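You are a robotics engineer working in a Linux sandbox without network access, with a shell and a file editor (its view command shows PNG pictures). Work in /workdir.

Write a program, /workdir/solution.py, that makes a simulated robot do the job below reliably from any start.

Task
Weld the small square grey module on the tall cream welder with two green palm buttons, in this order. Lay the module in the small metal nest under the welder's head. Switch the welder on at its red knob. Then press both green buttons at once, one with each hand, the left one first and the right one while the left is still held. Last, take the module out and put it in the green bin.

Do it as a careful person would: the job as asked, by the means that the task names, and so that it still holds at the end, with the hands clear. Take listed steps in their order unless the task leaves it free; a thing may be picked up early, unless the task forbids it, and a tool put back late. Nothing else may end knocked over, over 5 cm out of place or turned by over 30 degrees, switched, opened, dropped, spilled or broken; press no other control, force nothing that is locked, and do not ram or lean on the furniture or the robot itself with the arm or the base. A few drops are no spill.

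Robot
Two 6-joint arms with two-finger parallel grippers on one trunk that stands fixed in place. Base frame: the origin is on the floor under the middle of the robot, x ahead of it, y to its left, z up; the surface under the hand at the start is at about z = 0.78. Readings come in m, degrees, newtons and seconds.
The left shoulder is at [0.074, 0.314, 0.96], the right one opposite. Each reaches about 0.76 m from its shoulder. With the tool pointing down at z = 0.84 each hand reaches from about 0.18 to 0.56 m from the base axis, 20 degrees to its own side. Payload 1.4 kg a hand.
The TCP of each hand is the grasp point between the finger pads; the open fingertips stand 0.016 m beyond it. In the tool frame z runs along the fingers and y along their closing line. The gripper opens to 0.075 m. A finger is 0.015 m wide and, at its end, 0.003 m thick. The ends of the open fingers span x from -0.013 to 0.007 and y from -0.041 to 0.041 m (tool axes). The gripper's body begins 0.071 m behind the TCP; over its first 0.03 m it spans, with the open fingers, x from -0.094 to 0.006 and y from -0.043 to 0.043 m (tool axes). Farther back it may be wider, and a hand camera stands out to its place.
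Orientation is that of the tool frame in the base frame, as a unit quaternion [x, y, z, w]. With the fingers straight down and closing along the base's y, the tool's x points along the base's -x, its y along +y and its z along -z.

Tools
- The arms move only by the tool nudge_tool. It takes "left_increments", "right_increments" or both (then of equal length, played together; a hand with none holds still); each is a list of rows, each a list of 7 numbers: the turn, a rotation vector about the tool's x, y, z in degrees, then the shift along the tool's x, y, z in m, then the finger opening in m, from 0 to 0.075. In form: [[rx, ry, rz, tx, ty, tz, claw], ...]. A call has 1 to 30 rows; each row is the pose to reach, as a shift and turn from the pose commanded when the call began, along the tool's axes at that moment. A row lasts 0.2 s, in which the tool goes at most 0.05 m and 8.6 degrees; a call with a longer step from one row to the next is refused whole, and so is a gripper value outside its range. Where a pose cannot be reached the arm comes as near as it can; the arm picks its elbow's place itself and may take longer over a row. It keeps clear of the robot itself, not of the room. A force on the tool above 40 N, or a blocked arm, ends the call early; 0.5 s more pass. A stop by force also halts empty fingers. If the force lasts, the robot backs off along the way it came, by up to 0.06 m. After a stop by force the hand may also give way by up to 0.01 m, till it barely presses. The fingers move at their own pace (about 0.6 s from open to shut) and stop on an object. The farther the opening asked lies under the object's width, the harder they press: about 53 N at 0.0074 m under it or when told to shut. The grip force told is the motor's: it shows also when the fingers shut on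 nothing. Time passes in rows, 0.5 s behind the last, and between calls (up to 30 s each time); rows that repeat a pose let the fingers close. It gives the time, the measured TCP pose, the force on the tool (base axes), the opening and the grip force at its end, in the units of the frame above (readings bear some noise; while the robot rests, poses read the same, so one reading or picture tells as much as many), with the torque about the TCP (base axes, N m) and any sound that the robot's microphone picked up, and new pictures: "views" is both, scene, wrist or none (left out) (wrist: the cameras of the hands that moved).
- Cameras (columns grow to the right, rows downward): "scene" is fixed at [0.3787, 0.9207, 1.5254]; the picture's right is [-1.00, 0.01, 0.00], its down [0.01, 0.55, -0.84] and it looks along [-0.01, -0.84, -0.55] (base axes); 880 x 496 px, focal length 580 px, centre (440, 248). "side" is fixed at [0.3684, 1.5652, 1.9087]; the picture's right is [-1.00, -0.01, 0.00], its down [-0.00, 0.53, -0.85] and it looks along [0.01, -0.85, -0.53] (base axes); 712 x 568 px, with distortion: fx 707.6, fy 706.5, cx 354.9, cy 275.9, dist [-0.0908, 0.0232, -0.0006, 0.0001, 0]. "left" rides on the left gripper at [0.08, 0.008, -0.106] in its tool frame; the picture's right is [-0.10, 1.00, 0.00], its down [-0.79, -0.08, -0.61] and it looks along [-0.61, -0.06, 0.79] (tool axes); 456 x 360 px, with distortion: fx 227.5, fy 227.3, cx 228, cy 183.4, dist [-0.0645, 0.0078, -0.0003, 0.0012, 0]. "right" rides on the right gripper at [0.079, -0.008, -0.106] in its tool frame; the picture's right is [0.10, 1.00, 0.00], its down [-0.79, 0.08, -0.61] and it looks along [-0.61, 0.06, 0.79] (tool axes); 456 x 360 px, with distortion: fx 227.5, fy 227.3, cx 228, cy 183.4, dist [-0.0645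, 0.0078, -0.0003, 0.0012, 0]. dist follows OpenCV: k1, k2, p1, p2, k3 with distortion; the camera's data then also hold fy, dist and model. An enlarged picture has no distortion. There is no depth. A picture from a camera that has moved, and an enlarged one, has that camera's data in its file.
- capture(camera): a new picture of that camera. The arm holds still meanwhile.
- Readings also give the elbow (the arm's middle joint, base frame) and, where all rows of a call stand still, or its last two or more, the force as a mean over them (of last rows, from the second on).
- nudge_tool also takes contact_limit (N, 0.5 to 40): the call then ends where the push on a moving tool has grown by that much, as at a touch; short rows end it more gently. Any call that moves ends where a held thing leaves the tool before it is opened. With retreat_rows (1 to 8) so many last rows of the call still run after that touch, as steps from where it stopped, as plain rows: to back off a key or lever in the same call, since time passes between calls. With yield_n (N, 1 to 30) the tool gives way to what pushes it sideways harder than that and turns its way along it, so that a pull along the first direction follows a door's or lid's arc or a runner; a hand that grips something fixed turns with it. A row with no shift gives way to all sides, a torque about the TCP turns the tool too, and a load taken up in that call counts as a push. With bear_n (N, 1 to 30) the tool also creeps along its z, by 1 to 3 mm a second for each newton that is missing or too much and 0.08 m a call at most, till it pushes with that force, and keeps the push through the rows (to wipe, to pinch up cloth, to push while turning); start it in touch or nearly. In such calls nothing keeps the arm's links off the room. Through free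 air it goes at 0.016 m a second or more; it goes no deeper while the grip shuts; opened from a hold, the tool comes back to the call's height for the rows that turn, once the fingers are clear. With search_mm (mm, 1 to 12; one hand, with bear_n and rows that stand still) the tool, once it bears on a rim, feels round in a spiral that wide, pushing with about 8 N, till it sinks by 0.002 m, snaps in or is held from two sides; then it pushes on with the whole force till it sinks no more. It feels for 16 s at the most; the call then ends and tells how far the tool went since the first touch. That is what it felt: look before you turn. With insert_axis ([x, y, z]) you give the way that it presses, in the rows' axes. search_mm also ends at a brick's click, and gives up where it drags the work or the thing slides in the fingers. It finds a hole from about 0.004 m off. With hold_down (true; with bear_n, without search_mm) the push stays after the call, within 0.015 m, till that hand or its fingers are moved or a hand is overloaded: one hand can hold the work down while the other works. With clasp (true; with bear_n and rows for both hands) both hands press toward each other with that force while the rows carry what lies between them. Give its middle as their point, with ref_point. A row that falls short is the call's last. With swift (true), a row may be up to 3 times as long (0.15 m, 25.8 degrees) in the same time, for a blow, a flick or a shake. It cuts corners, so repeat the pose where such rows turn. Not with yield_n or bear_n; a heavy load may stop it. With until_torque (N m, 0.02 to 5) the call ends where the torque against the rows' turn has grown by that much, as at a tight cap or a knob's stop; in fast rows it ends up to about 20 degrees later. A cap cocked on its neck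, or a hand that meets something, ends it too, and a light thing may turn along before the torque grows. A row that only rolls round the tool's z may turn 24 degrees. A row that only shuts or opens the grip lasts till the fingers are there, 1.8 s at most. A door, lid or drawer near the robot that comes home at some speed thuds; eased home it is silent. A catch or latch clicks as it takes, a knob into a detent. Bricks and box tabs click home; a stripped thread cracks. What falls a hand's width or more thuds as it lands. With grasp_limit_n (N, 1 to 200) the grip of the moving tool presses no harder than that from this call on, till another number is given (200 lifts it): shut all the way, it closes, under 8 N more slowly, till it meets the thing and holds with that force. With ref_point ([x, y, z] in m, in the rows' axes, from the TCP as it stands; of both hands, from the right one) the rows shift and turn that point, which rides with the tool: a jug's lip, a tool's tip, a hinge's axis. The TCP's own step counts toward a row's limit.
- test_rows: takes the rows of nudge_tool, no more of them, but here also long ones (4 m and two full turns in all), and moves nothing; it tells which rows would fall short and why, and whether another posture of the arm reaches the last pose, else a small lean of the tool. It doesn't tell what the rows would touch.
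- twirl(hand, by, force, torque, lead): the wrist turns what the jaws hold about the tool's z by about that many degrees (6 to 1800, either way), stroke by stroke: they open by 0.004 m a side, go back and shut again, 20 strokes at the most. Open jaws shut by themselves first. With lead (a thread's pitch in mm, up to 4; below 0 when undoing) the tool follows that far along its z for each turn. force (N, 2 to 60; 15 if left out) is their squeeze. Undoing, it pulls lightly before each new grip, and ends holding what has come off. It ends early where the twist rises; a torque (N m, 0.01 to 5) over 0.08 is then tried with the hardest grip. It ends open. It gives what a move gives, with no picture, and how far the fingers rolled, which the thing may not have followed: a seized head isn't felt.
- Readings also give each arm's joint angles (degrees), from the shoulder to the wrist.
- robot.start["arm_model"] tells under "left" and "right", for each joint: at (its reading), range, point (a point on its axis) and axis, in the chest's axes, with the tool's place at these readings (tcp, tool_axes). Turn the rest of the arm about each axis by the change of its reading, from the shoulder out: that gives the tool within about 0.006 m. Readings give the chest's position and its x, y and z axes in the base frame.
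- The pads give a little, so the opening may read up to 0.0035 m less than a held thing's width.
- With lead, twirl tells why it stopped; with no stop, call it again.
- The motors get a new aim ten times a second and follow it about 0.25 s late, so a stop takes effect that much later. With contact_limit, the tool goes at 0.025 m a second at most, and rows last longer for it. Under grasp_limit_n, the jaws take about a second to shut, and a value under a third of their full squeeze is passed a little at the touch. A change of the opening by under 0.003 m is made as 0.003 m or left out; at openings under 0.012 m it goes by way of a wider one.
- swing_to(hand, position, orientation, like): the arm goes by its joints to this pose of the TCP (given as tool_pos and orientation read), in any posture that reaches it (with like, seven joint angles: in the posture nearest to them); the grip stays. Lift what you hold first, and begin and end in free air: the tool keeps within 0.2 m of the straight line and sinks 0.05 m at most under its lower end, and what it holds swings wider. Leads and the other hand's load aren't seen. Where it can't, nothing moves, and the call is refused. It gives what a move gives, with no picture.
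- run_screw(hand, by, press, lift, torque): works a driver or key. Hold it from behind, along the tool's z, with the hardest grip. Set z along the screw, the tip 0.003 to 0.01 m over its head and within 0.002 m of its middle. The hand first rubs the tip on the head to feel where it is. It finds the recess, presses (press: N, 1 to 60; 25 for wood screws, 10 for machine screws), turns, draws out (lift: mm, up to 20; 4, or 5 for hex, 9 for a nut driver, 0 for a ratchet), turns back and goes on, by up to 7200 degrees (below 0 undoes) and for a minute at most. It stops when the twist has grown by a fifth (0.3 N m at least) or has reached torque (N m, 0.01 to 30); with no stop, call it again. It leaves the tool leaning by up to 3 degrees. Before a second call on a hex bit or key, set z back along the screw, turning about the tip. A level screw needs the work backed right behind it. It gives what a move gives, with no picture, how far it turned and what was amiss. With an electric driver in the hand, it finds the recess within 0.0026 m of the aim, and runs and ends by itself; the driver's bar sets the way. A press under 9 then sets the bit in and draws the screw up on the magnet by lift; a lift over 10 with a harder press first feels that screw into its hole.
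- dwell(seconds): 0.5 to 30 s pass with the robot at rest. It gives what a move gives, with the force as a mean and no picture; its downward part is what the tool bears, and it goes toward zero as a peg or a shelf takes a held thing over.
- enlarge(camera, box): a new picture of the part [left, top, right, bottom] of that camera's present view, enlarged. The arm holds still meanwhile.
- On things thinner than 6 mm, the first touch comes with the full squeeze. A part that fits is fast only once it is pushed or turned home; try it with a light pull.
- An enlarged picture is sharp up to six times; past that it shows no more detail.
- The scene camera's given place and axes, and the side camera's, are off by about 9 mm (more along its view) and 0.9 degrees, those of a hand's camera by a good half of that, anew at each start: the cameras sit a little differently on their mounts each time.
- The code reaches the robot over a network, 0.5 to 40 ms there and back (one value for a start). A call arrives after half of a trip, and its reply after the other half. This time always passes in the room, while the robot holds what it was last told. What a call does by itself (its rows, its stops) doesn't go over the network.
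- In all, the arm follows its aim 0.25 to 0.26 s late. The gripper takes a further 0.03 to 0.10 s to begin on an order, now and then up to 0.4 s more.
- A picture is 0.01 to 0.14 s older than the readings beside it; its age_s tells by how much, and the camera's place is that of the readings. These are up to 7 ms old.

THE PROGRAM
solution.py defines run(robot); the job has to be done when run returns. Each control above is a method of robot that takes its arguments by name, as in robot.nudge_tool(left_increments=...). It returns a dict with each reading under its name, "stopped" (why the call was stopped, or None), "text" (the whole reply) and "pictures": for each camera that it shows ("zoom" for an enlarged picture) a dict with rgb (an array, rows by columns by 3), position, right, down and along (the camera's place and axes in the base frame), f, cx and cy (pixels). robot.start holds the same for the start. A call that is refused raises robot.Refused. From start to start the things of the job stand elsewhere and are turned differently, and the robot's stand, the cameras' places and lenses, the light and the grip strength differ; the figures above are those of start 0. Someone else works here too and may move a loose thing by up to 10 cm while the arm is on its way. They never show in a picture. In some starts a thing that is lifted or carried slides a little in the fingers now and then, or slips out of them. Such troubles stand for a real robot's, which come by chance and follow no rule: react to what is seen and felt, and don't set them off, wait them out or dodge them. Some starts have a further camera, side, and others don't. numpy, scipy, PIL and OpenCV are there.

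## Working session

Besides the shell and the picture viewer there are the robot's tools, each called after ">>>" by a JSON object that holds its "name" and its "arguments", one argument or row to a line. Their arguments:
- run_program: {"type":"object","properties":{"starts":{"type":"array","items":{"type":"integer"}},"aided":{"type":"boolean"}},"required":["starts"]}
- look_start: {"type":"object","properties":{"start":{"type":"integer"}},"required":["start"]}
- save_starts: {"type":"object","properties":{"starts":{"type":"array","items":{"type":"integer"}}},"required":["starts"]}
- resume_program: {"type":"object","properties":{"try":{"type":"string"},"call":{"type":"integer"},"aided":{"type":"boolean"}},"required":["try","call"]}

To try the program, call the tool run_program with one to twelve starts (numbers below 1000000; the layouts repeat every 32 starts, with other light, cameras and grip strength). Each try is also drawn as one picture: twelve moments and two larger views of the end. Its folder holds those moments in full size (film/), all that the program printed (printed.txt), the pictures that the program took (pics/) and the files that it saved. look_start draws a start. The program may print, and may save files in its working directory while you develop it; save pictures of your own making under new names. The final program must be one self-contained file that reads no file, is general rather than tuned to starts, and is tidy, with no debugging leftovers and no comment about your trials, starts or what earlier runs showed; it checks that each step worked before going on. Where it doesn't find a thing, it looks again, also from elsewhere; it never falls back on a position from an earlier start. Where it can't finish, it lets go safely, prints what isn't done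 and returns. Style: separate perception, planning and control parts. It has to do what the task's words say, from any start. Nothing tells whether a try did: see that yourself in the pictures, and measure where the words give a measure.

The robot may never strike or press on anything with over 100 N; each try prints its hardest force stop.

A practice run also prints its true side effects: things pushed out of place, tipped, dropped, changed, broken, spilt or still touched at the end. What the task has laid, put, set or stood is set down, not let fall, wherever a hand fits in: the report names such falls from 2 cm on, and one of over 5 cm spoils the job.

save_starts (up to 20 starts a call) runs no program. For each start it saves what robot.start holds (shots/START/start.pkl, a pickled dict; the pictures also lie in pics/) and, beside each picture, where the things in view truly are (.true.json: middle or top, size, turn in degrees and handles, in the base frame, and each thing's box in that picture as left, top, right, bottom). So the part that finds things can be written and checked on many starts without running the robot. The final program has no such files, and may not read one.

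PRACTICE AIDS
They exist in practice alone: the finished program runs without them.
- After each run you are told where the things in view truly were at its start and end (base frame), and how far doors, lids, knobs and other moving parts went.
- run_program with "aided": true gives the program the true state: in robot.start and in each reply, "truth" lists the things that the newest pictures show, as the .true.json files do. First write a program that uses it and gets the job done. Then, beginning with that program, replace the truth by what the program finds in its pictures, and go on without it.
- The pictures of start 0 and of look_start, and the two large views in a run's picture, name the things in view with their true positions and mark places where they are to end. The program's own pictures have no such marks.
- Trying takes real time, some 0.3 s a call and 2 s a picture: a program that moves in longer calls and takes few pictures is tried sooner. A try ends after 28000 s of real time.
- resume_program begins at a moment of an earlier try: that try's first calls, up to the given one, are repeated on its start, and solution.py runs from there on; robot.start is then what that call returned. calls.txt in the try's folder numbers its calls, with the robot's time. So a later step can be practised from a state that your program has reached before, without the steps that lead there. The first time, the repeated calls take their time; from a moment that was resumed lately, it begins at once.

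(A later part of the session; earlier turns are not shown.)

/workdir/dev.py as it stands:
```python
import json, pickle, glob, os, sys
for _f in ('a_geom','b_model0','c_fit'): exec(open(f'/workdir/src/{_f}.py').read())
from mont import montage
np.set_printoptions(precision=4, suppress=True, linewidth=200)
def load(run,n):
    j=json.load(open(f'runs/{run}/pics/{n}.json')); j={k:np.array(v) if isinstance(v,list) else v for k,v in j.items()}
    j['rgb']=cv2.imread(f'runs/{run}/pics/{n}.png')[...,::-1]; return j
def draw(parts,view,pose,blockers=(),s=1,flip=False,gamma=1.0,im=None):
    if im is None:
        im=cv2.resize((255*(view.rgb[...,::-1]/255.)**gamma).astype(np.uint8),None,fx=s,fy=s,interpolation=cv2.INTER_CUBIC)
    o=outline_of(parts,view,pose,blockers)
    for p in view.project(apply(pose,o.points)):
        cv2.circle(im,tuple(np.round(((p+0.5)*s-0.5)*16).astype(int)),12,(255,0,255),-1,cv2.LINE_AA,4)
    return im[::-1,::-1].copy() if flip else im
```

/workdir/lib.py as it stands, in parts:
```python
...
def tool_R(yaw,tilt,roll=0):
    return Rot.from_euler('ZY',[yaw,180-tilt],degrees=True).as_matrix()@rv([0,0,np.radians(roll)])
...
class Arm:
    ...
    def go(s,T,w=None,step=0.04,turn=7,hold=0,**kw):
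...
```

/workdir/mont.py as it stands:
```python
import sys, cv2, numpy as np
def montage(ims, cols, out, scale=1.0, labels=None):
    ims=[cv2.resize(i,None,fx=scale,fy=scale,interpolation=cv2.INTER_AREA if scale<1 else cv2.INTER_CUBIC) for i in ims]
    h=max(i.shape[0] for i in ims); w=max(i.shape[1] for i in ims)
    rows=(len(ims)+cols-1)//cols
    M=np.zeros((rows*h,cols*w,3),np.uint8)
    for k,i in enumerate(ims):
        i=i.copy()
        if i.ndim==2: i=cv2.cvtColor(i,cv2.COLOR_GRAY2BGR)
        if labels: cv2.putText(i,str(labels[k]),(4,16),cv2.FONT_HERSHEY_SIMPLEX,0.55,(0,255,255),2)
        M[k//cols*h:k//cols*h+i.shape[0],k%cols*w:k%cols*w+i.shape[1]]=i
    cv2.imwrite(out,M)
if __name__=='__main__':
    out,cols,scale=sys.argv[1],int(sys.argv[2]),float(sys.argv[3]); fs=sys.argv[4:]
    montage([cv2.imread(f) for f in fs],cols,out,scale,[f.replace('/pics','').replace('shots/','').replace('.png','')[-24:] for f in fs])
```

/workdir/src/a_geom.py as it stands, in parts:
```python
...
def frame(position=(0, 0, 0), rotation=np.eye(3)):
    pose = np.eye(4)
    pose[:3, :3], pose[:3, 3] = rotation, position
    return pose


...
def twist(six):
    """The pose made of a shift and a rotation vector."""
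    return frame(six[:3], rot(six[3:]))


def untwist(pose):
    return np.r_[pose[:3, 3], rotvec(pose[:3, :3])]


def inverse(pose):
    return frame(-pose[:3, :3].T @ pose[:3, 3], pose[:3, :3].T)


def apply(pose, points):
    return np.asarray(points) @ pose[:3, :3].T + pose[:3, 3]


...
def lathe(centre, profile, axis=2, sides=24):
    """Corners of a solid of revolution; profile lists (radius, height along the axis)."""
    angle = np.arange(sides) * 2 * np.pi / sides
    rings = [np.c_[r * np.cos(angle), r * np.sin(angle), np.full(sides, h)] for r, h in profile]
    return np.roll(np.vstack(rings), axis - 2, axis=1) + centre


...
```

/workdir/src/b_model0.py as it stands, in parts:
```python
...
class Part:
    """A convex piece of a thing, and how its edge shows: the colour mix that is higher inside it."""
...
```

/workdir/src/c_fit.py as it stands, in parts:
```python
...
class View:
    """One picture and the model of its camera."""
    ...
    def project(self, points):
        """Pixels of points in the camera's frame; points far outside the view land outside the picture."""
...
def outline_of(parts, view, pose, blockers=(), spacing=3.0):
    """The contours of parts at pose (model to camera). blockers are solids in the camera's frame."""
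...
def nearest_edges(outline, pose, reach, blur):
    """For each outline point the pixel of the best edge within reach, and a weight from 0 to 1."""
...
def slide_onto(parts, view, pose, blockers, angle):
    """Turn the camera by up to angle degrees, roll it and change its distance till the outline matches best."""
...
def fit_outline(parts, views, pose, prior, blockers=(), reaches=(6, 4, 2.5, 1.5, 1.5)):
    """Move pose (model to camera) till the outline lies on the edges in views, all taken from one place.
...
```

View /workdir/tmp/a.png

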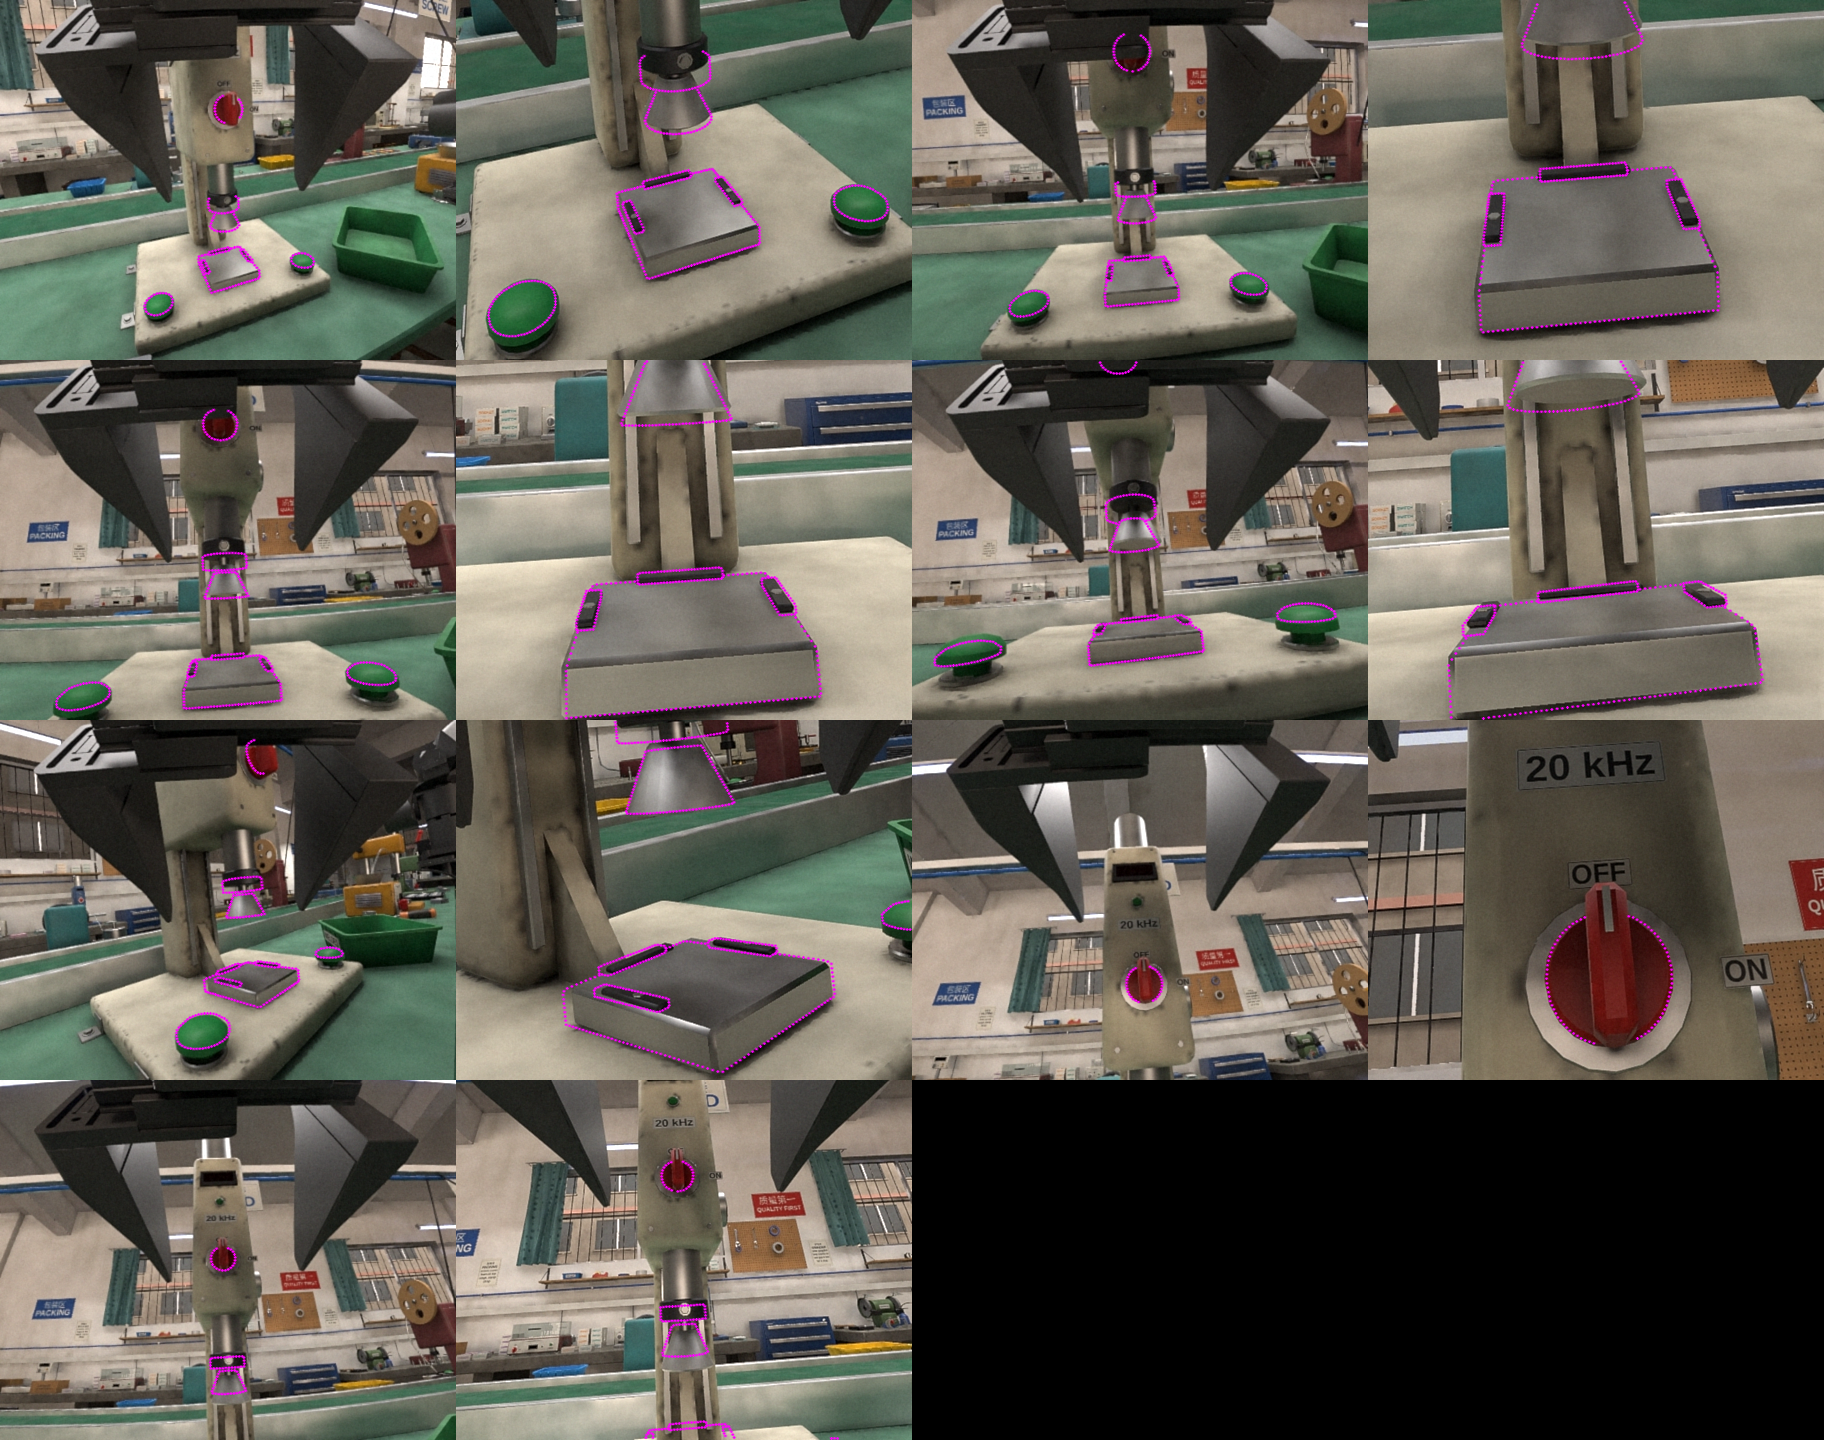

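```bash
cd /workdir; cat > ba.py <<'E'
from dev import *
def bary(part,spots):
    C=part.corners; out=[]
    n=len(C); I,J=np.triu_indices(n,1); D=C[J]-C[I]; L=(D*D).sum(1)+1e-18
    for s in spots:
        t=np.clip(((s-C[I])*D).sum(1)/L,0,1); e=((C[I]+t[:,None]*D-s)**2).sum(1)+1e-12*L
        k=e.argmin(); out.append((I[k],J[k],t[k]))
    return np.array(out).reshape(-1,3)
def bundle(make,g,free,sets,reaches,sig=0.003,blockers=None):
    """sets: list of dict(views,pose,prior)"""
    g=dict(g); g0=dict(g)
    for reach in reaches:
        parts=make(g); dparts=[make({**g,k:g[k]+1e-5}) for k in free]
        n=len(free); H=np.eye(n)/sig**2; b=np.array([(g[k]-g0[k])/sig**2 for k in free]); keep=[]; sup=[]
        for S in sets:
            pose=S['pose']; Js=[];Jg=[];R=[];Wt=[]
            for view in S['views']:
                o=outline_of(parts,view,pose,S.get('blockers',()))
                if not len(o.points): continue
                span=max(1.5,reach*view.focal[0]*np.radians(.25)*S.get('scale',1)); blur=0.8 if span<3 else 1.2 if span<10 else 2.0
                e,w=nearest_edges(o,pose,span,blur)
                f=lambda P,pts: np.sum((view.project(apply(P,pts))-e)*o.normals,1)
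                r=f(pose,o.points)
                Js.append(np.array([f(pose@twist(1e-5*u),o.points)-r for u in np.eye(6)]).T/1e-5)
                B=np.zeros((len(r),3))
                for i,p in enumerate(parts):
                    m=o.owner==i
                    if m.any(): B[m]=bary(p,o.points[m])
                jg=[]
                for dp in dparts:
                    pts=o.points.copy()
                    for i,p in enumerate(parts):
                        m=o.owner==i
                        if m.any():
                            d=dp[i].corners-p.corners; t=B[m,2:]
                            pts[m]+=d[B[m,0].astype(int)]*(1-t)+d[B[m,1].astype(int)]*t
                    jg.append((f(pose,pts)-r)/1e-5)
                Jg.append(np.array(jg).T); R.append(r); Wt.append(w/(1+(3*r/span)**2)/4)
                sup.append(np.mean((w>.15)&(abs(r)<max(.9,.4*span))))
            pr=S['prior'](pose); Js.append(np.array([S['prior'](pose@twist(1e-5*u))-pr for u in np.eye(6)]).T/1e-5); Jg.append(np.zeros((len(pr),n))); R.append(pr); Wt.append(np.ones(len(pr)))
            Js,Jg,R,Wt=np.vstack(Js),np.vstack(Jg),np.concatenate(R),np.concatenate(Wt)
            A=np.linalg.inv(Js.T@(Js*Wt[:,None])); Bm=Js.T@(Jg*Wt[:,None]); c=Js.T@(Wt*R)
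            H+=Jg.T@(Jg*Wt[:,None])-Bm.T@A@Bm; b+=Jg.T@(Wt*R)-Bm.T@A@c; keep.append((A,Bm,c))
        dg=-np.linalg.solve(H,b)
        for k,d in zip(free,dg): g[k]+=d
        for S,(A,Bm,c) in zip(sets,keep): S['pose']=S['pose']@twist(-A@(c+Bm@dg))
        print(reach,'support',np.mean(sup).round(3))
    sd=np.sqrt(np.diag(np.linalg.inv(H)))
    print(', '.join(f'{k}={g[k]:.4f}({s*1e3:.1f})' for k,s in zip(free,sd)))
    return g
E
cat > geo2.py <<'E'
from ba import *
G0=dict(px=.040,pxb=.040,py=.040,ch=.0015,pz=-.015,ry0=.034,ry1=.040,rx0=-.014,rx1=.020,rh=.003,bx0=.034,bx1=.040,by=.019,
 br=.018,bz0=-0.003,bz1=.003,br2=.0135,bz2=.0068,br3=.007,bz3=.0086,cr=.0235,cz0=.112,cz1=.125,hr=.023,hz=.073,hr1=.012,hz1=.100,kr=.0175,kx0=-.046,kx1=-.041,kbx=-.064,kby=.005,kbz=.019,kbz1=.019,rr=.0225,rrx=-.040,headx=-.038,heady=.035,headz=.18,ramr=.019)
def welder(g):
    g=type('g',(),g); P=[]
    for s in (1,-1):
        P.append(Part(lathe((-.05,s*.115,0),[(g.br,g.bz0),(g.br,g.bz1),(g.br2,g.bz2),(g.br3,g.bz3),(.001,.009)],sides=16),GREEN))
        P.append(Part(box((g.rx0,g.rx1),(s*g.ry0,s*g.ry1),(0,g.rh)),DARK))
    P.append(Part(box((g.bx0,g.bx1),(-g.by,g.by),(0,g.rh)),DARK))
    P.append(Part(np.vstack([box((-g.px,g.pxb),(-g.py+g.ch,g.py-g.ch),(g.pz,-g.ch)),box((-g.px+g.ch,g.pxb-g.ch),(-g.py,g.py),(g.pz,-g.ch)),box((-g.px+g.ch,g.pxb-g.ch),(-g.py+g.ch,g.py-g.ch),(0,))]),BRIGHT,signed=False,most=150))
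    P.append(Part(lathe((0,0,0),[(g.cr,g.cz0),(g.cr,g.cz1)]),DARK))
    P.append(Part(lathe((0,0,0),[(g.hr,g.hz),(g.hr1,g.hz1)]),BRIGHT,signed=False))
    P.append(Part(lathe((0,0,0),[(g.ramr,g.cz1),(g.ramr,.19)]),BRIGHT,signed=False))
    P.append(Part(lathe((0,0,.245),[(g.kr,g.kx0),(g.kr,g.kx1)],axis=0),RED,only=lambda p: abs(p[:,1])>.007))
    P.append(Part(box((g.kbx,g.kx0),(-g.kby,g.kby),(.245-g.kbz,.245+g.kbz1)),RED,only=lambda p:p[:,0]<-.055))
    P.append(Part(box((g.headx,.17),(-g.heady,g.heady),(g.headz,.45))))
    return P
def mk(views,W,sig,ang):
    v=views[0]; p0=inverse(v.pose)@W; parts=welder(G0)
    prior=lambda P: untwist(P@inverse(p0))/sig
    P=slide_onto(parts,v,p0,(),ang)
    return dict(views=views,pose=P,prior=prior,scale=ang/8)
if __name__=='__main__':
    log=pickle.load(open('runs/006_start3/log.pkl','rb')); sets=[]
    for T,o,p,z in log:
        sets.append(mk([View(p),View(z)],frame([.64,.05,.825]),[.02,.02,.02,.1,.1,.1],8))
    for r,N in (('003_start1',[.69,.05,.825]),('003_start9',[.69,.05,.825]),('003_start6',[.69,.1,.825])):
        sets.append(mk([View(load(r,'001_zoom')),View(load(r,'002_zoom'))],frame(N),[.006,.006,.01,.01,.01,.01],1.6))
    for S in sets: S['pose']=fit_outline(welder(G0),S['views'],S['pose'],S['prior'],reaches=np.array([6,4,3])*S['scale']).pose
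    free=[k for k in G0 if k not in('rr','rrx','headx','heady','headz','kbx')]
    g=bundle(welder,G0,free,sets,[6,5,4,3,3,2,2,1.5,1.5,1])
    pickle.dump((g,[(S['views'],S['pose']) for S in sets]),open('tmp/geo.pkl','wb'))
    ims=[draw(welder(g),v,S['pose'],flip=True) for S in sets[:7] for v in S['views'][1:]]
    montage(ims,4,'tmp/a.png')
    montage([draw(welder(g),v,S['pose']) for S in sets[7:9] for v in S['views']],2,'tmp/b.png')
E
time python3 geo2.py; python3 mont.py tmp/c.png 1 1 tmp/a.png tmp/b.png
```

```text
6 support 0.833
5 support 0.876
4 support 0.86
3 support 0.845
3 support 0.848
2 support 0.812
2 support 0.816
1.5 support 0.796
1.5 support 0.799
1 support 0.777
px=0.0408(0.1), pxb=0.0406(0.2), py=0.0413(0.1), ch=0.0031(0.2), pz=-0.0161(0.1), ry0=0.0335(0.1), ry1=0.0395(0.1), rx0=-0.0140(0.2), rx1=0.0199(0.2), rh=0.0019(0.1), bx0=0.0334(0.2), bx1=0.0396(0.2), by=0.0197(0.2), br=0.0194(0.1), bz0=-0.0077(0.2), bz1=0.0009(0.2), br2=0.0157(0.6), bz2=0.0052(0.5), br3=0.0073(2.5), bz3=0.0082(0.8), cr=0.0236(0.1), cz0=0.1115(0.2), cz1=0.1278(0.2), hr=0.0239(0.1), hz=0.0738(0.1), hr1=0.0115(0.2), hz1=0.1022(0.3), kr=0.0170(0.2), kx0=-0.0453(0.3), kx1=-0.0409(0.2), kby=0.0051(0.2), kbz=0.0172(0.5), kbz1=0.0157(0.5), ramr=0.0198(0.1)
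real	0m14.570s
user	0m16.731s
sys	0m1.039s
```

View /workdir/tmp/c.png

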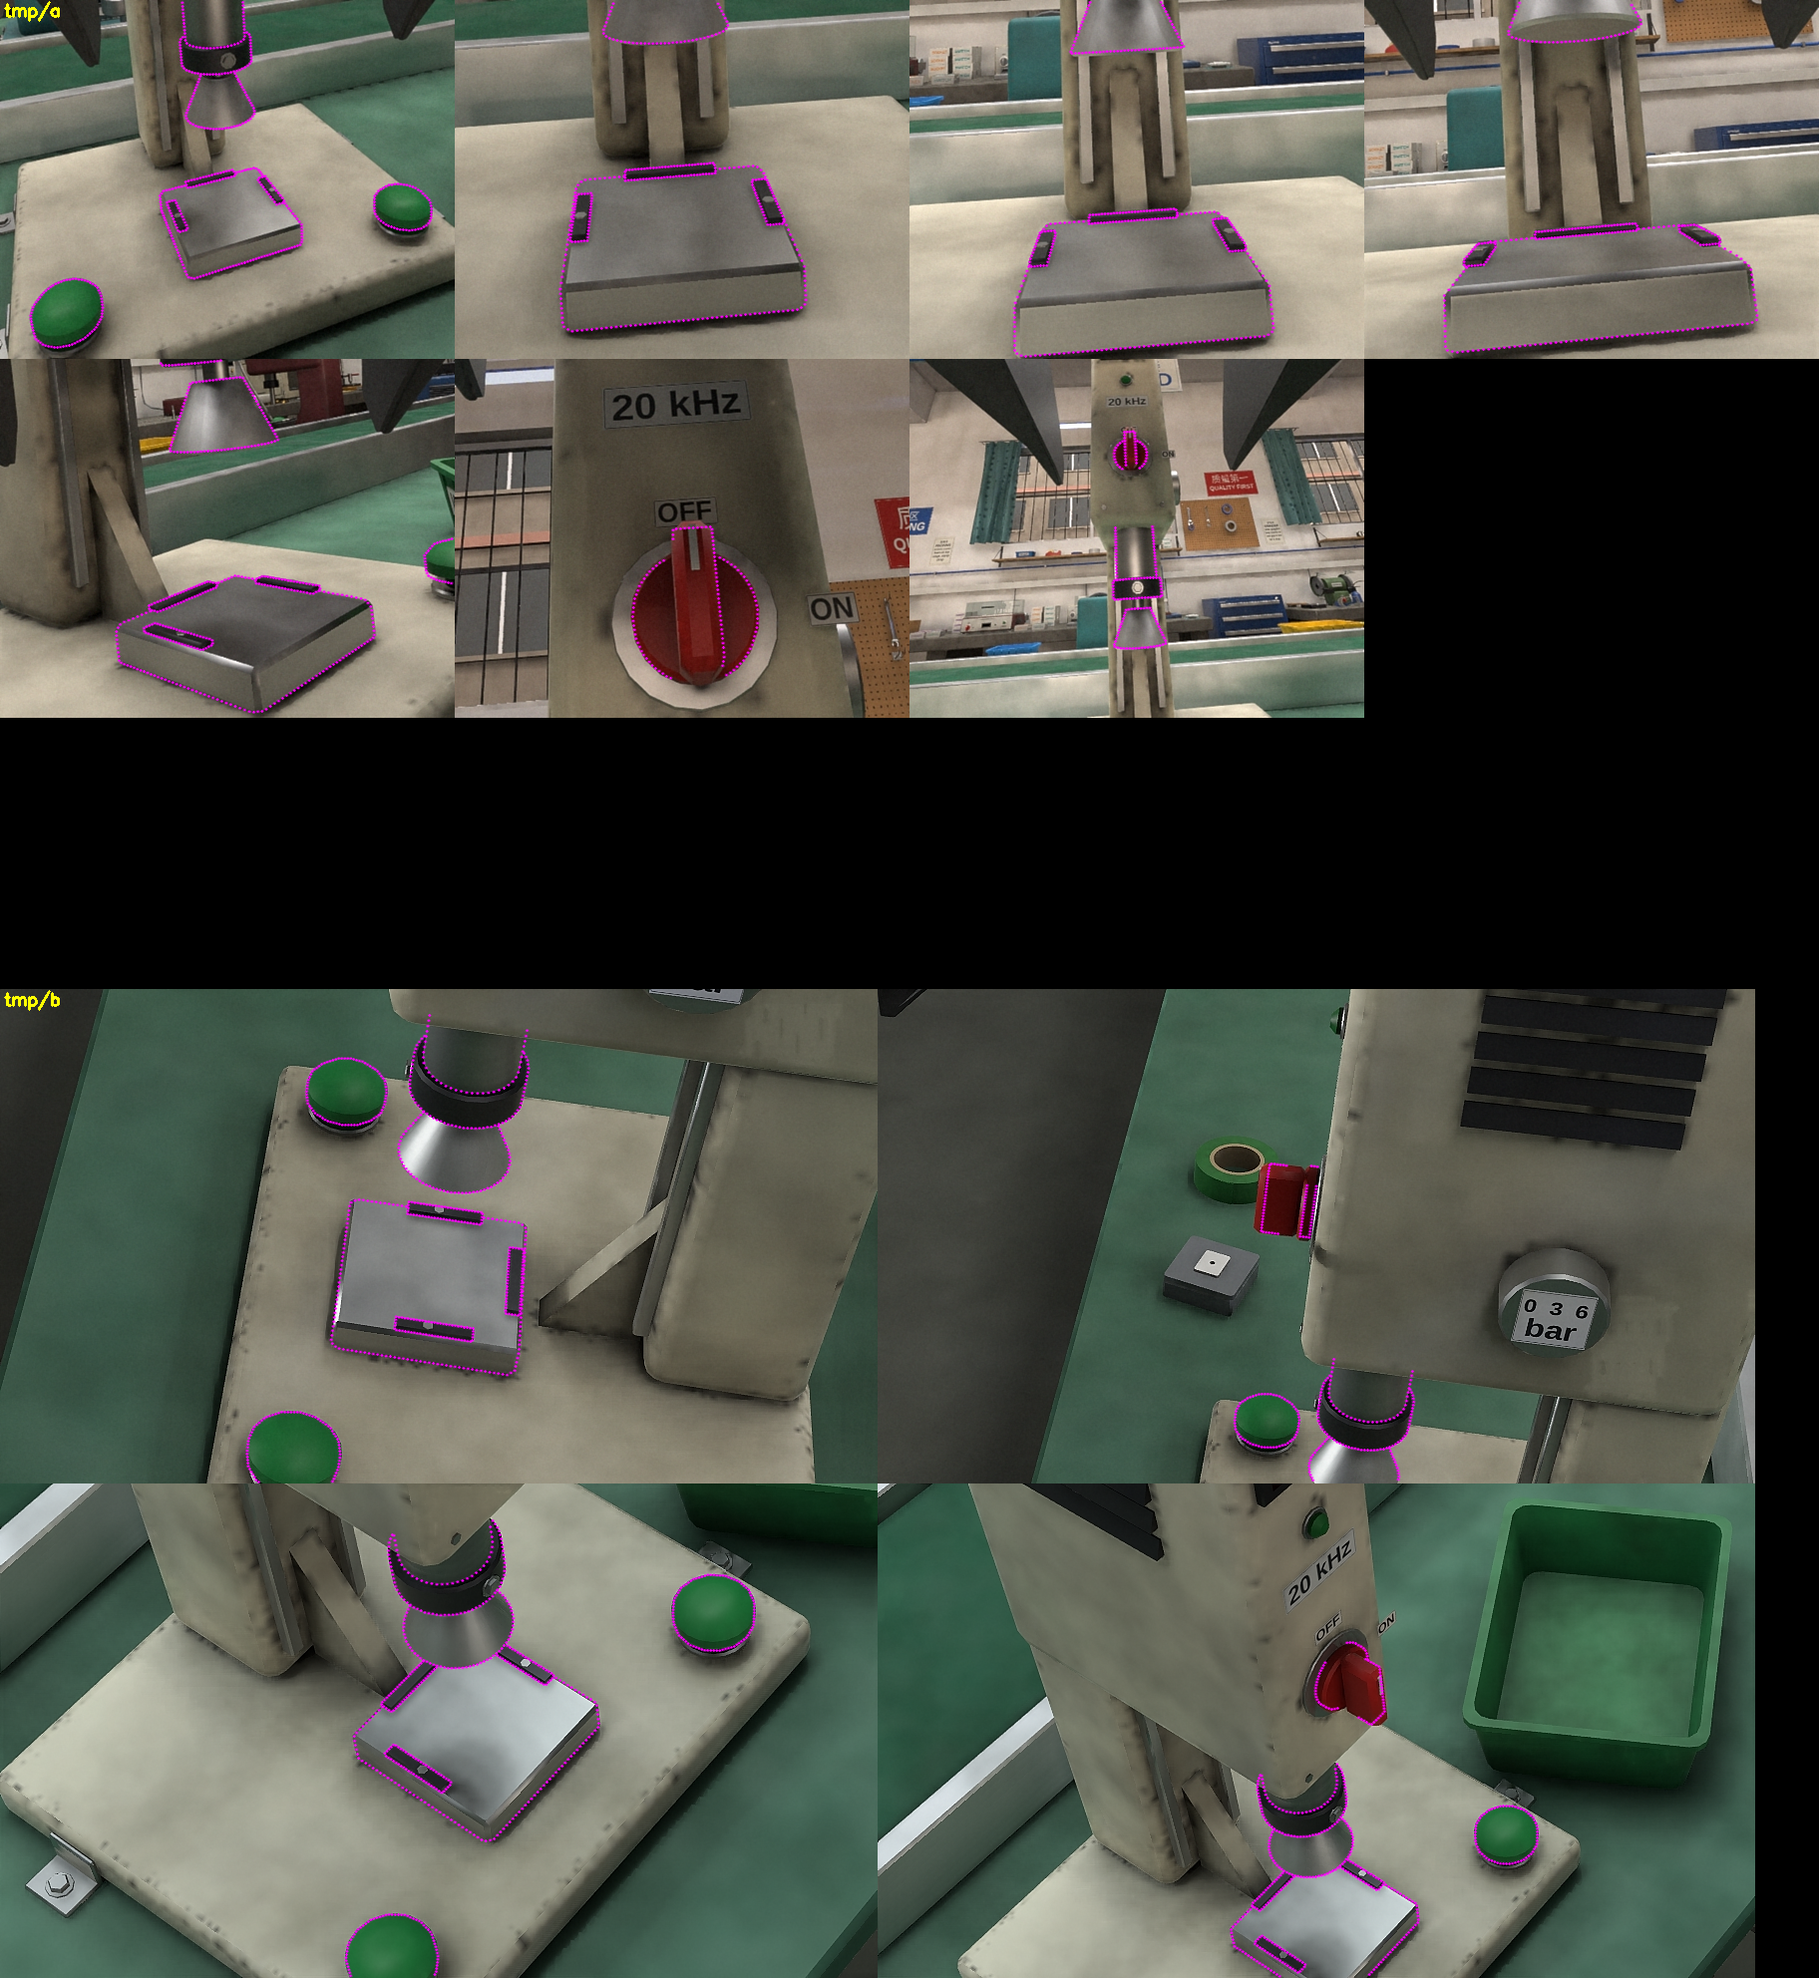

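```bash
cd /workdir; cat > exp.py <<'E'
def run(robot):
    T={t['name']:t for t in robot.start['truth']}
    N=np.array(T['ultrasonic welder nest']['top']); M=np.array(T['switch module']['centre']); B=np.array(T['parts bin']['centre'])
    log=[]
    import builtins; pr=builtins.print; builtins.print=lambda *a,**k: pr(*a,**k) if a[0]=='STOP' else None
    def shot(A,tag,box=None):
        p=robot.capture(camera=A.h)['pictures'][A.h]
        z=robot.enlarge(camera=A.h,box=box)['pictures']['zoom'] if box else None
        log.append((tag,A.h,A.o,p,z))
    for h,s in (('left',1),('right',-1)):
        A=Arm(robot,h)
        A.go(pose(A.cmd[:3,:3],A.cmd[:3,3]+[0,0,0.06]))
        A.go(pose(tool_R(0,10),[0.47,s*0.36,0.95]),hold=1)
        shot(A,'finger',[133,110,323,260])
        for w in (0.04,0.0):
            A.go(A.cmd,w=w,hold=4); shot(A,'finger',[133,110,323,260] if w else None)
        A.go(A.cmd,w=0.075,hold=4)
        if h=='left':
            for d,yaw,tilt in (((-0.04,0,0.10),0,35),((-0.03,0.02,0.06),-25,42)):
                A.go(pose(tool_R(yaw,tilt),M+d),hold=1); shot(A,'module',[133,20,323,170])
            A.go(pose(A.cmd[:3,:3],A.cmd[:3,3]+[-0.05,0,0.08]))
        else:
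            for d,yaw,tilt in (((-0.14,0,0.2),0,30),((-0.08,-0.03,0.12),15,35)):
                A.go(pose(tool_R(yaw,tilt),B+d),hold=1); shot(A,'bin')
        for d,yaw,tilt in (((-0.2,s*0.1,0.2),-s*20,38),((-0.11,s*0.13,0.07),-s*30,45))+((((-0.15,0,0.25),0,90),((-0.14,0.05,0.23),-25,80),((-0.12,0,0.09),0,62),((-0.07,0,0.03),0,65)) if h=='left' else ()):
            if h=='right' and N[1]>0.08: d=np.array(d)+[-0.03,-0.03,0]
            A.go(pose(tool_R(yaw,tilt),N+d),hold=1); shot(A,'welder',[133,20,323,170])
        A.go(pose(tool_R(0,45),[0.42,s*0.33,1.0]))
    pickle.dump((T,robot.start['arm_model'],log),open('log.pkl','wb'))
E
cat lib.py exp.py > solution.py
```

```text
(no output)
```

>>> {"name": "run_program", "arguments": {
  "starts": [24,2,15,29],
  "aided": true
}}

```text
start 24: the program ran to its end; ended at 43 s after 57 calls; force stops 0; side effects: none; picture: runs/007_start24/film.png
truly, at the start (base frame, m): switch module middle [0.563, 0.25, 0.79], turned -71.0 degrees; ultrasonic welder nest top [0.64, 0.05, 0.825], turned -90.0 degrees; ultrasonic welder power switch middle [0.589, 0.05, 1.07], turned to -0.0 degrees (shut 0.0, open 90.0); ultrasonic welder left palm button middle [0.59, 0.165, 0.822], slid to -0.0 (shut 0.0, open 0.004); ultrasonic welder right palm button middle [0.59, -0.065, 0.822], slid to -0.0 (shut 0.0, open 0.004); parts bin middle [0.643, -0.219, 0.81], turned 25.0 degrees; insulating tape middle [0.54, 0.459, 0.789], turned 0.0 degrees; ultrasonic welder tool middle [0.64, 0.05, 0.91], slid to -0.0 (shut 0.0, open 0.012); ultrasonic welder ram middle [0.64, 0.05, 1.008], slid to -0.0 (shut 0.0, open 0.06); cross screwdriver middle [0.6, -0.68, 0.795], turned 15.0 degrees
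truly, at the end (base frame, m): switch module middle [0.563, 0.25, 0.79], turned -71.0 degrees; ultrasonic welder nest top [0.64, 0.05, 0.825], turned -90.0 degrees; ultrasonic welder power switch middle [0.589, 0.05, 1.07], turned to -0.0 degrees (shut 0.0, open 90.0); ultrasonic welder left palm button middle [0.59, 0.165, 0.822], slid to -0.0 (shut 0.0, open 0.004); ultrasonic welder right palm button middle [0.59, -0.065, 0.822], slid to -0.0 (shut 0.0, open 0.004); parts bin middle [0.643, -0.219, 0.81], turned 25.0 degrees; insulating tape middle [0.54, 0.459, 0.789], turned 0.0 degrees; ultrasonic welder ram middle [0.64, 0.05, 1.008], slid to -0.0 (shut 0.0, open 0.06); ultrasonic welder tool middle [0.64, 0.05, 0.91], slid to -0.0 (shut 0.0, open 0.012); cross screwdriver middle [0.6, -0.68, 0.795], turned 15.0 degrees
truly, parts that move: ultrasonic welder power switch turns from 0 (shut) to 90 (open) degrees: -0 at the start, -0 to -0 on the way, -0 at the end; ultrasonic welder left palm button slides from 0 (shut) to 4 (open) mm: -0 at the start, -0 to -0 on the way, -0 at the end; ultrasonic welder right palm button slides from 0 (shut) to 4 (open) mm: -0 at the start, -0 to -0 on the way, -0 at the end; ultrasonic welder tool slides from 0 (shut) to 12 (open) mm: -0 at the start, -0 to -0 on the way, -0 at the end; ultrasonic welder ram slides from 0 (shut) to 60 (open) mm: -0 at the start, -0 to -0 on the way, -0 at the end; screw station power switch turns from 0 (shut) to 90 (open) degrees: -0 at the start, -0 to -0 on the way, -0 at the end

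start 2: the program ran to its end; ended at 42 s after 57 calls; force stops 0; side effects: none; picture: runs/007_start2/film.png
truly, at the start (base frame, m): switch module middle [0.586, 0.26, 0.79], turned -144.0 degrees; ultrasonic welder nest top [0.69, 0.0, 0.825], turned -90.0 degrees; ultrasonic welder power switch middle [0.639, 0.0, 1.07], turned to -0.0 degrees (shut 0.0, open 90.0); ultrasonic welder left palm button middle [0.64, 0.115, 0.822], slid to -0.0 (shut 0.0, open 0.004); ultrasonic welder right palm button middle [0.64, -0.115, 0.822], slid to -0.0 (shut 0.0, open 0.004); parts bin middle [0.636, -0.27, 0.81], turned -33.0 degrees; insulating tape middle [0.653, 0.36, 0.789], turned 0.0 degrees; ultrasonic welder tool middle [0.69, 0.0, 0.91], slid to -0.0 (shut 0.0, open 0.012); ultrasonic welder ram middle [0.69, 0.0, 1.008], slid to -0.0 (shut 0.0, open 0.06)
truly, at the end (base frame, m): switch module middle [0.586, 0.26, 0.79], turned -144.0 degrees; ultrasonic welder nest top [0.69, 0.0, 0.825], turned -90.0 degrees; ultrasonic welder power switch middle [0.639, 0.0, 1.07], turned to -0.0 degrees (shut 0.0, open 90.0); ultrasonic welder left palm button middle [0.64, 0.115, 0.822], slid to -0.0 (shut 0.0, open 0.004); ultrasonic welder right palm button middle [0.64, -0.115, 0.822], slid to -0.0 (shut 0.0, open 0.004); parts bin middle [0.636, -0.27, 0.81], turned -33.0 degrees; insulating tape middle [0.653, 0.36, 0.789], turned 0.0 degrees; ultrasonic welder ram middle [0.69, 0.0, 1.008], slid to -0.0 (shut 0.0, open 0.06); ultrasonic welder tool middle [0.69, 0.0, 0.91], slid to -0.0 (shut 0.0, open 0.012)
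truly, parts that move: ultrasonic welder power switch turns from 0 (shut) to 90 (open) degrees: -0 at the start, -0 to -0 on the way, -0 at the end; ultrasonic welder left palm button slides from 0 (shut) to 4 (open) mm: -0 at the start, -0 to -0 on the way, -0 at the end; ultrasonic welder right palm button slides from 0 (shut) to 4 (open) mm: -0 at the start, -0 to -0 on the way, -0 at the end; ultrasonic welder tool slides from 0 (shut) to 12 (open) mm: -0 at the start, -0 to -0 on the way, -0 at the end; ultrasonic welder ram slides from 0 (shut) to 60 (open) mm: -0 at the start, -0 to -0 on the way, -0 at the end

start 15: the program ran to its end; ended at 42 s after 57 calls; force stops 0; side effects: none; picture: runs/007_start15/film.png
truly, at the start (base frame, m): switch module middle [0.509, 0.275, 0.79], turned -127.0 degrees; ultrasonic welder nest top [0.64, 0.0, 0.825], turned -90.0 degrees; ultrasonic welder power switch middle [0.589, 0.0, 1.07], turned to -0.0 degrees (shut 0.0, open 90.0); ultrasonic welder left palm button middle [0.59, 0.115, 0.822], slid to -0.0 (shut 0.0, open 0.004); ultrasonic welder right palm button middle [0.59, -0.115, 0.822], slid to -0.0 (shut 0.0, open 0.004); parts bin middle [0.553, -0.261, 0.81], turned 94.0 degrees; insulating tape middle [0.605, 0.36, 0.789], turned 0.0 degrees; ultrasonic welder tool middle [0.64, 0.0, 0.91], slid to -0.0 (shut 0.0, open 0.012); ultrasonic welder ram middle [0.64, 0.0, 1.008], slid to -0.0 (shut 0.0, open 0.06)
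truly, at the end (base frame, m): switch module middle [0.569, 0.273, 0.79], turned -131.0 degrees; ultrasonic welder nest top [0.64, 0.0, 0.825], turned -90.0 degrees; ultrasonic welder power switch middle [0.589, 0.0, 1.07], turned to -0.0 degrees (shut 0.0, open 90.0); ultrasonic welder left palm button middle [0.59, 0.115, 0.822], slid to -0.0 (shut 0.0, open 0.004); ultrasonic welder right palm button middle [0.59, -0.115, 0.822], slid to -0.0 (shut 0.0, open 0.004); parts bin middle [0.553, -0.261, 0.81], turned 94.0 degrees; insulating tape middle [0.605, 0.36, 0.789], turned 0.0 degrees; ultrasonic welder ram middle [0.64, 0.0, 1.008], slid to -0.0 (shut 0.0, open 0.06); ultrasonic welder tool middle [0.64, 0.0, 0.91], slid to -0.0 (shut 0.0, open 0.012)
truly, parts that move: ultrasonic welder power switch turns from 0 (shut) to 90 (open) degrees: -0 at the start, -0 to -0 on the way, -0 at the end; ultrasonic welder left palm button slides from 0 (shut) to 4 (open) mm: -0 at the start, -0 to -0 on the way, -0 at the end; ultrasonic welder right palm button slides from 0 (shut) to 4 (open) mm: -0 at the start, -0 to -0 on the way, -0 at the end; ultrasonic welder tool slides from 0 (shut) to 12 (open) mm: -0 at the start, -0 to -0 on the way, -0 at the end; ultrasonic welder ram slides from 0 (shut) to 60 (open) mm: -0 at the start, -0 to -0 on the way, -0 at the end

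start 29: the program ran to its end; ended at 42 s after 57 calls; force stops 0; side effects: none; picture: runs/007_start29/film.png
truly, at the start (base frame, m): switch module middle [0.638, 0.244, 0.79], turned -31.0 degrees; ultrasonic welder nest top [0.69, 0.05, 0.825], turned -90.0 degrees; ultrasonic welder power switch middle [0.639, 0.05, 1.07], turned to -0.0 degrees (shut 0.0, open 90.0); ultrasonic welder left palm button middle [0.64, 0.165, 0.822], slid to -0.0 (shut 0.0, open 0.004); ultrasonic welder right palm button middle [0.64, -0.065, 0.822], slid to -0.0 (shut 0.0, open 0.004); parts bin middle [0.655, -0.267, 0.81], turned -75.0 degrees; insulating tape middle [0.72, 0.41, 0.789], turned 0.0 degrees; ultrasonic welder tool middle [0.69, 0.05, 0.91], slid to -0.0 (shut 0.0, open 0.012); ultrasonic welder ram middle [0.69, 0.05, 1.008], slid to -0.0 (shut 0.0, open 0.06)
truly, at the end (base frame, m): switch module middle [0.638, 0.244, 0.79], turned -31.0 degrees; ultrasonic welder nest top [0.69, 0.05, 0.825], turned -90.0 degrees; ultrasonic welder power switch middle [0.639, 0.05, 1.07], turned to -0.0 degrees (shut 0.0, open 90.0); ultrasonic welder left palm button middle [0.64, 0.165, 0.822], slid to -0.0 (shut 0.0, open 0.004); ultrasonic welder right palm button middle [0.64, -0.065, 0.822], slid to -0.0 (shut 0.0, open 0.004); parts bin middle [0.655, -0.267, 0.81], turned -75.0 degrees; insulating tape middle [0.72, 0.41, 0.789], turned 0.0 degrees; ultrasonic welder ram middle [0.69, 0.05, 1.008], slid to -0.0 (shut 0.0, open 0.06); ultrasonic welder tool middle [0.69, 0.05, 0.91], slid to -0.0 (shut 0.0, open 0.012)
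truly, parts that move: ultrasonic welder power switch turns from 0 (shut) to 90 (open) degrees: -0 at the start, -0 to -0 on the way, -0 at the end; ultrasonic welder left palm button slides from 0 (shut) to 4 (open) mm: -0 at the start, -0 to -0 on the way, -0 at the end; ultrasonic welder right palm button slides from 0 (shut) to 4 (open) mm: -0 at the start, -0 to -0 on the way, -0 at the end; ultrasonic welder tool slides from 0 (shut) to 12 (open) mm: -0 at the start, -0 to -0 on the way, -0 at the end; ultrasonic welder ram slides from 0 (shut) to 60 (open) mm: -0 at the start, -0 to -0 on the way, -0 at the end
```

```bash
cd /workdir; cat > s4.py <<'E'
from dev import *
ims=[]
for r in (24,15):
    T,am,log=pickle.load(open(f'runs/007_start{r}/log.pkl','rb'))
    for k in (0,1,2,3,4,11,14,15):
        tag,h,o,p,z=log[k]
        q=[p,z] if k==0 else [z] if z else [p]
        for a in q: ims.append(a['rgb'][::-1,::-1,::-1].copy())
    ims.append(log[4][3]['rgb'][::-1,::-1,::-1].copy())
montage(ims,5,'tmp/a.png',0.85)
E
python3 s4.py
```

```text
(no output)
```

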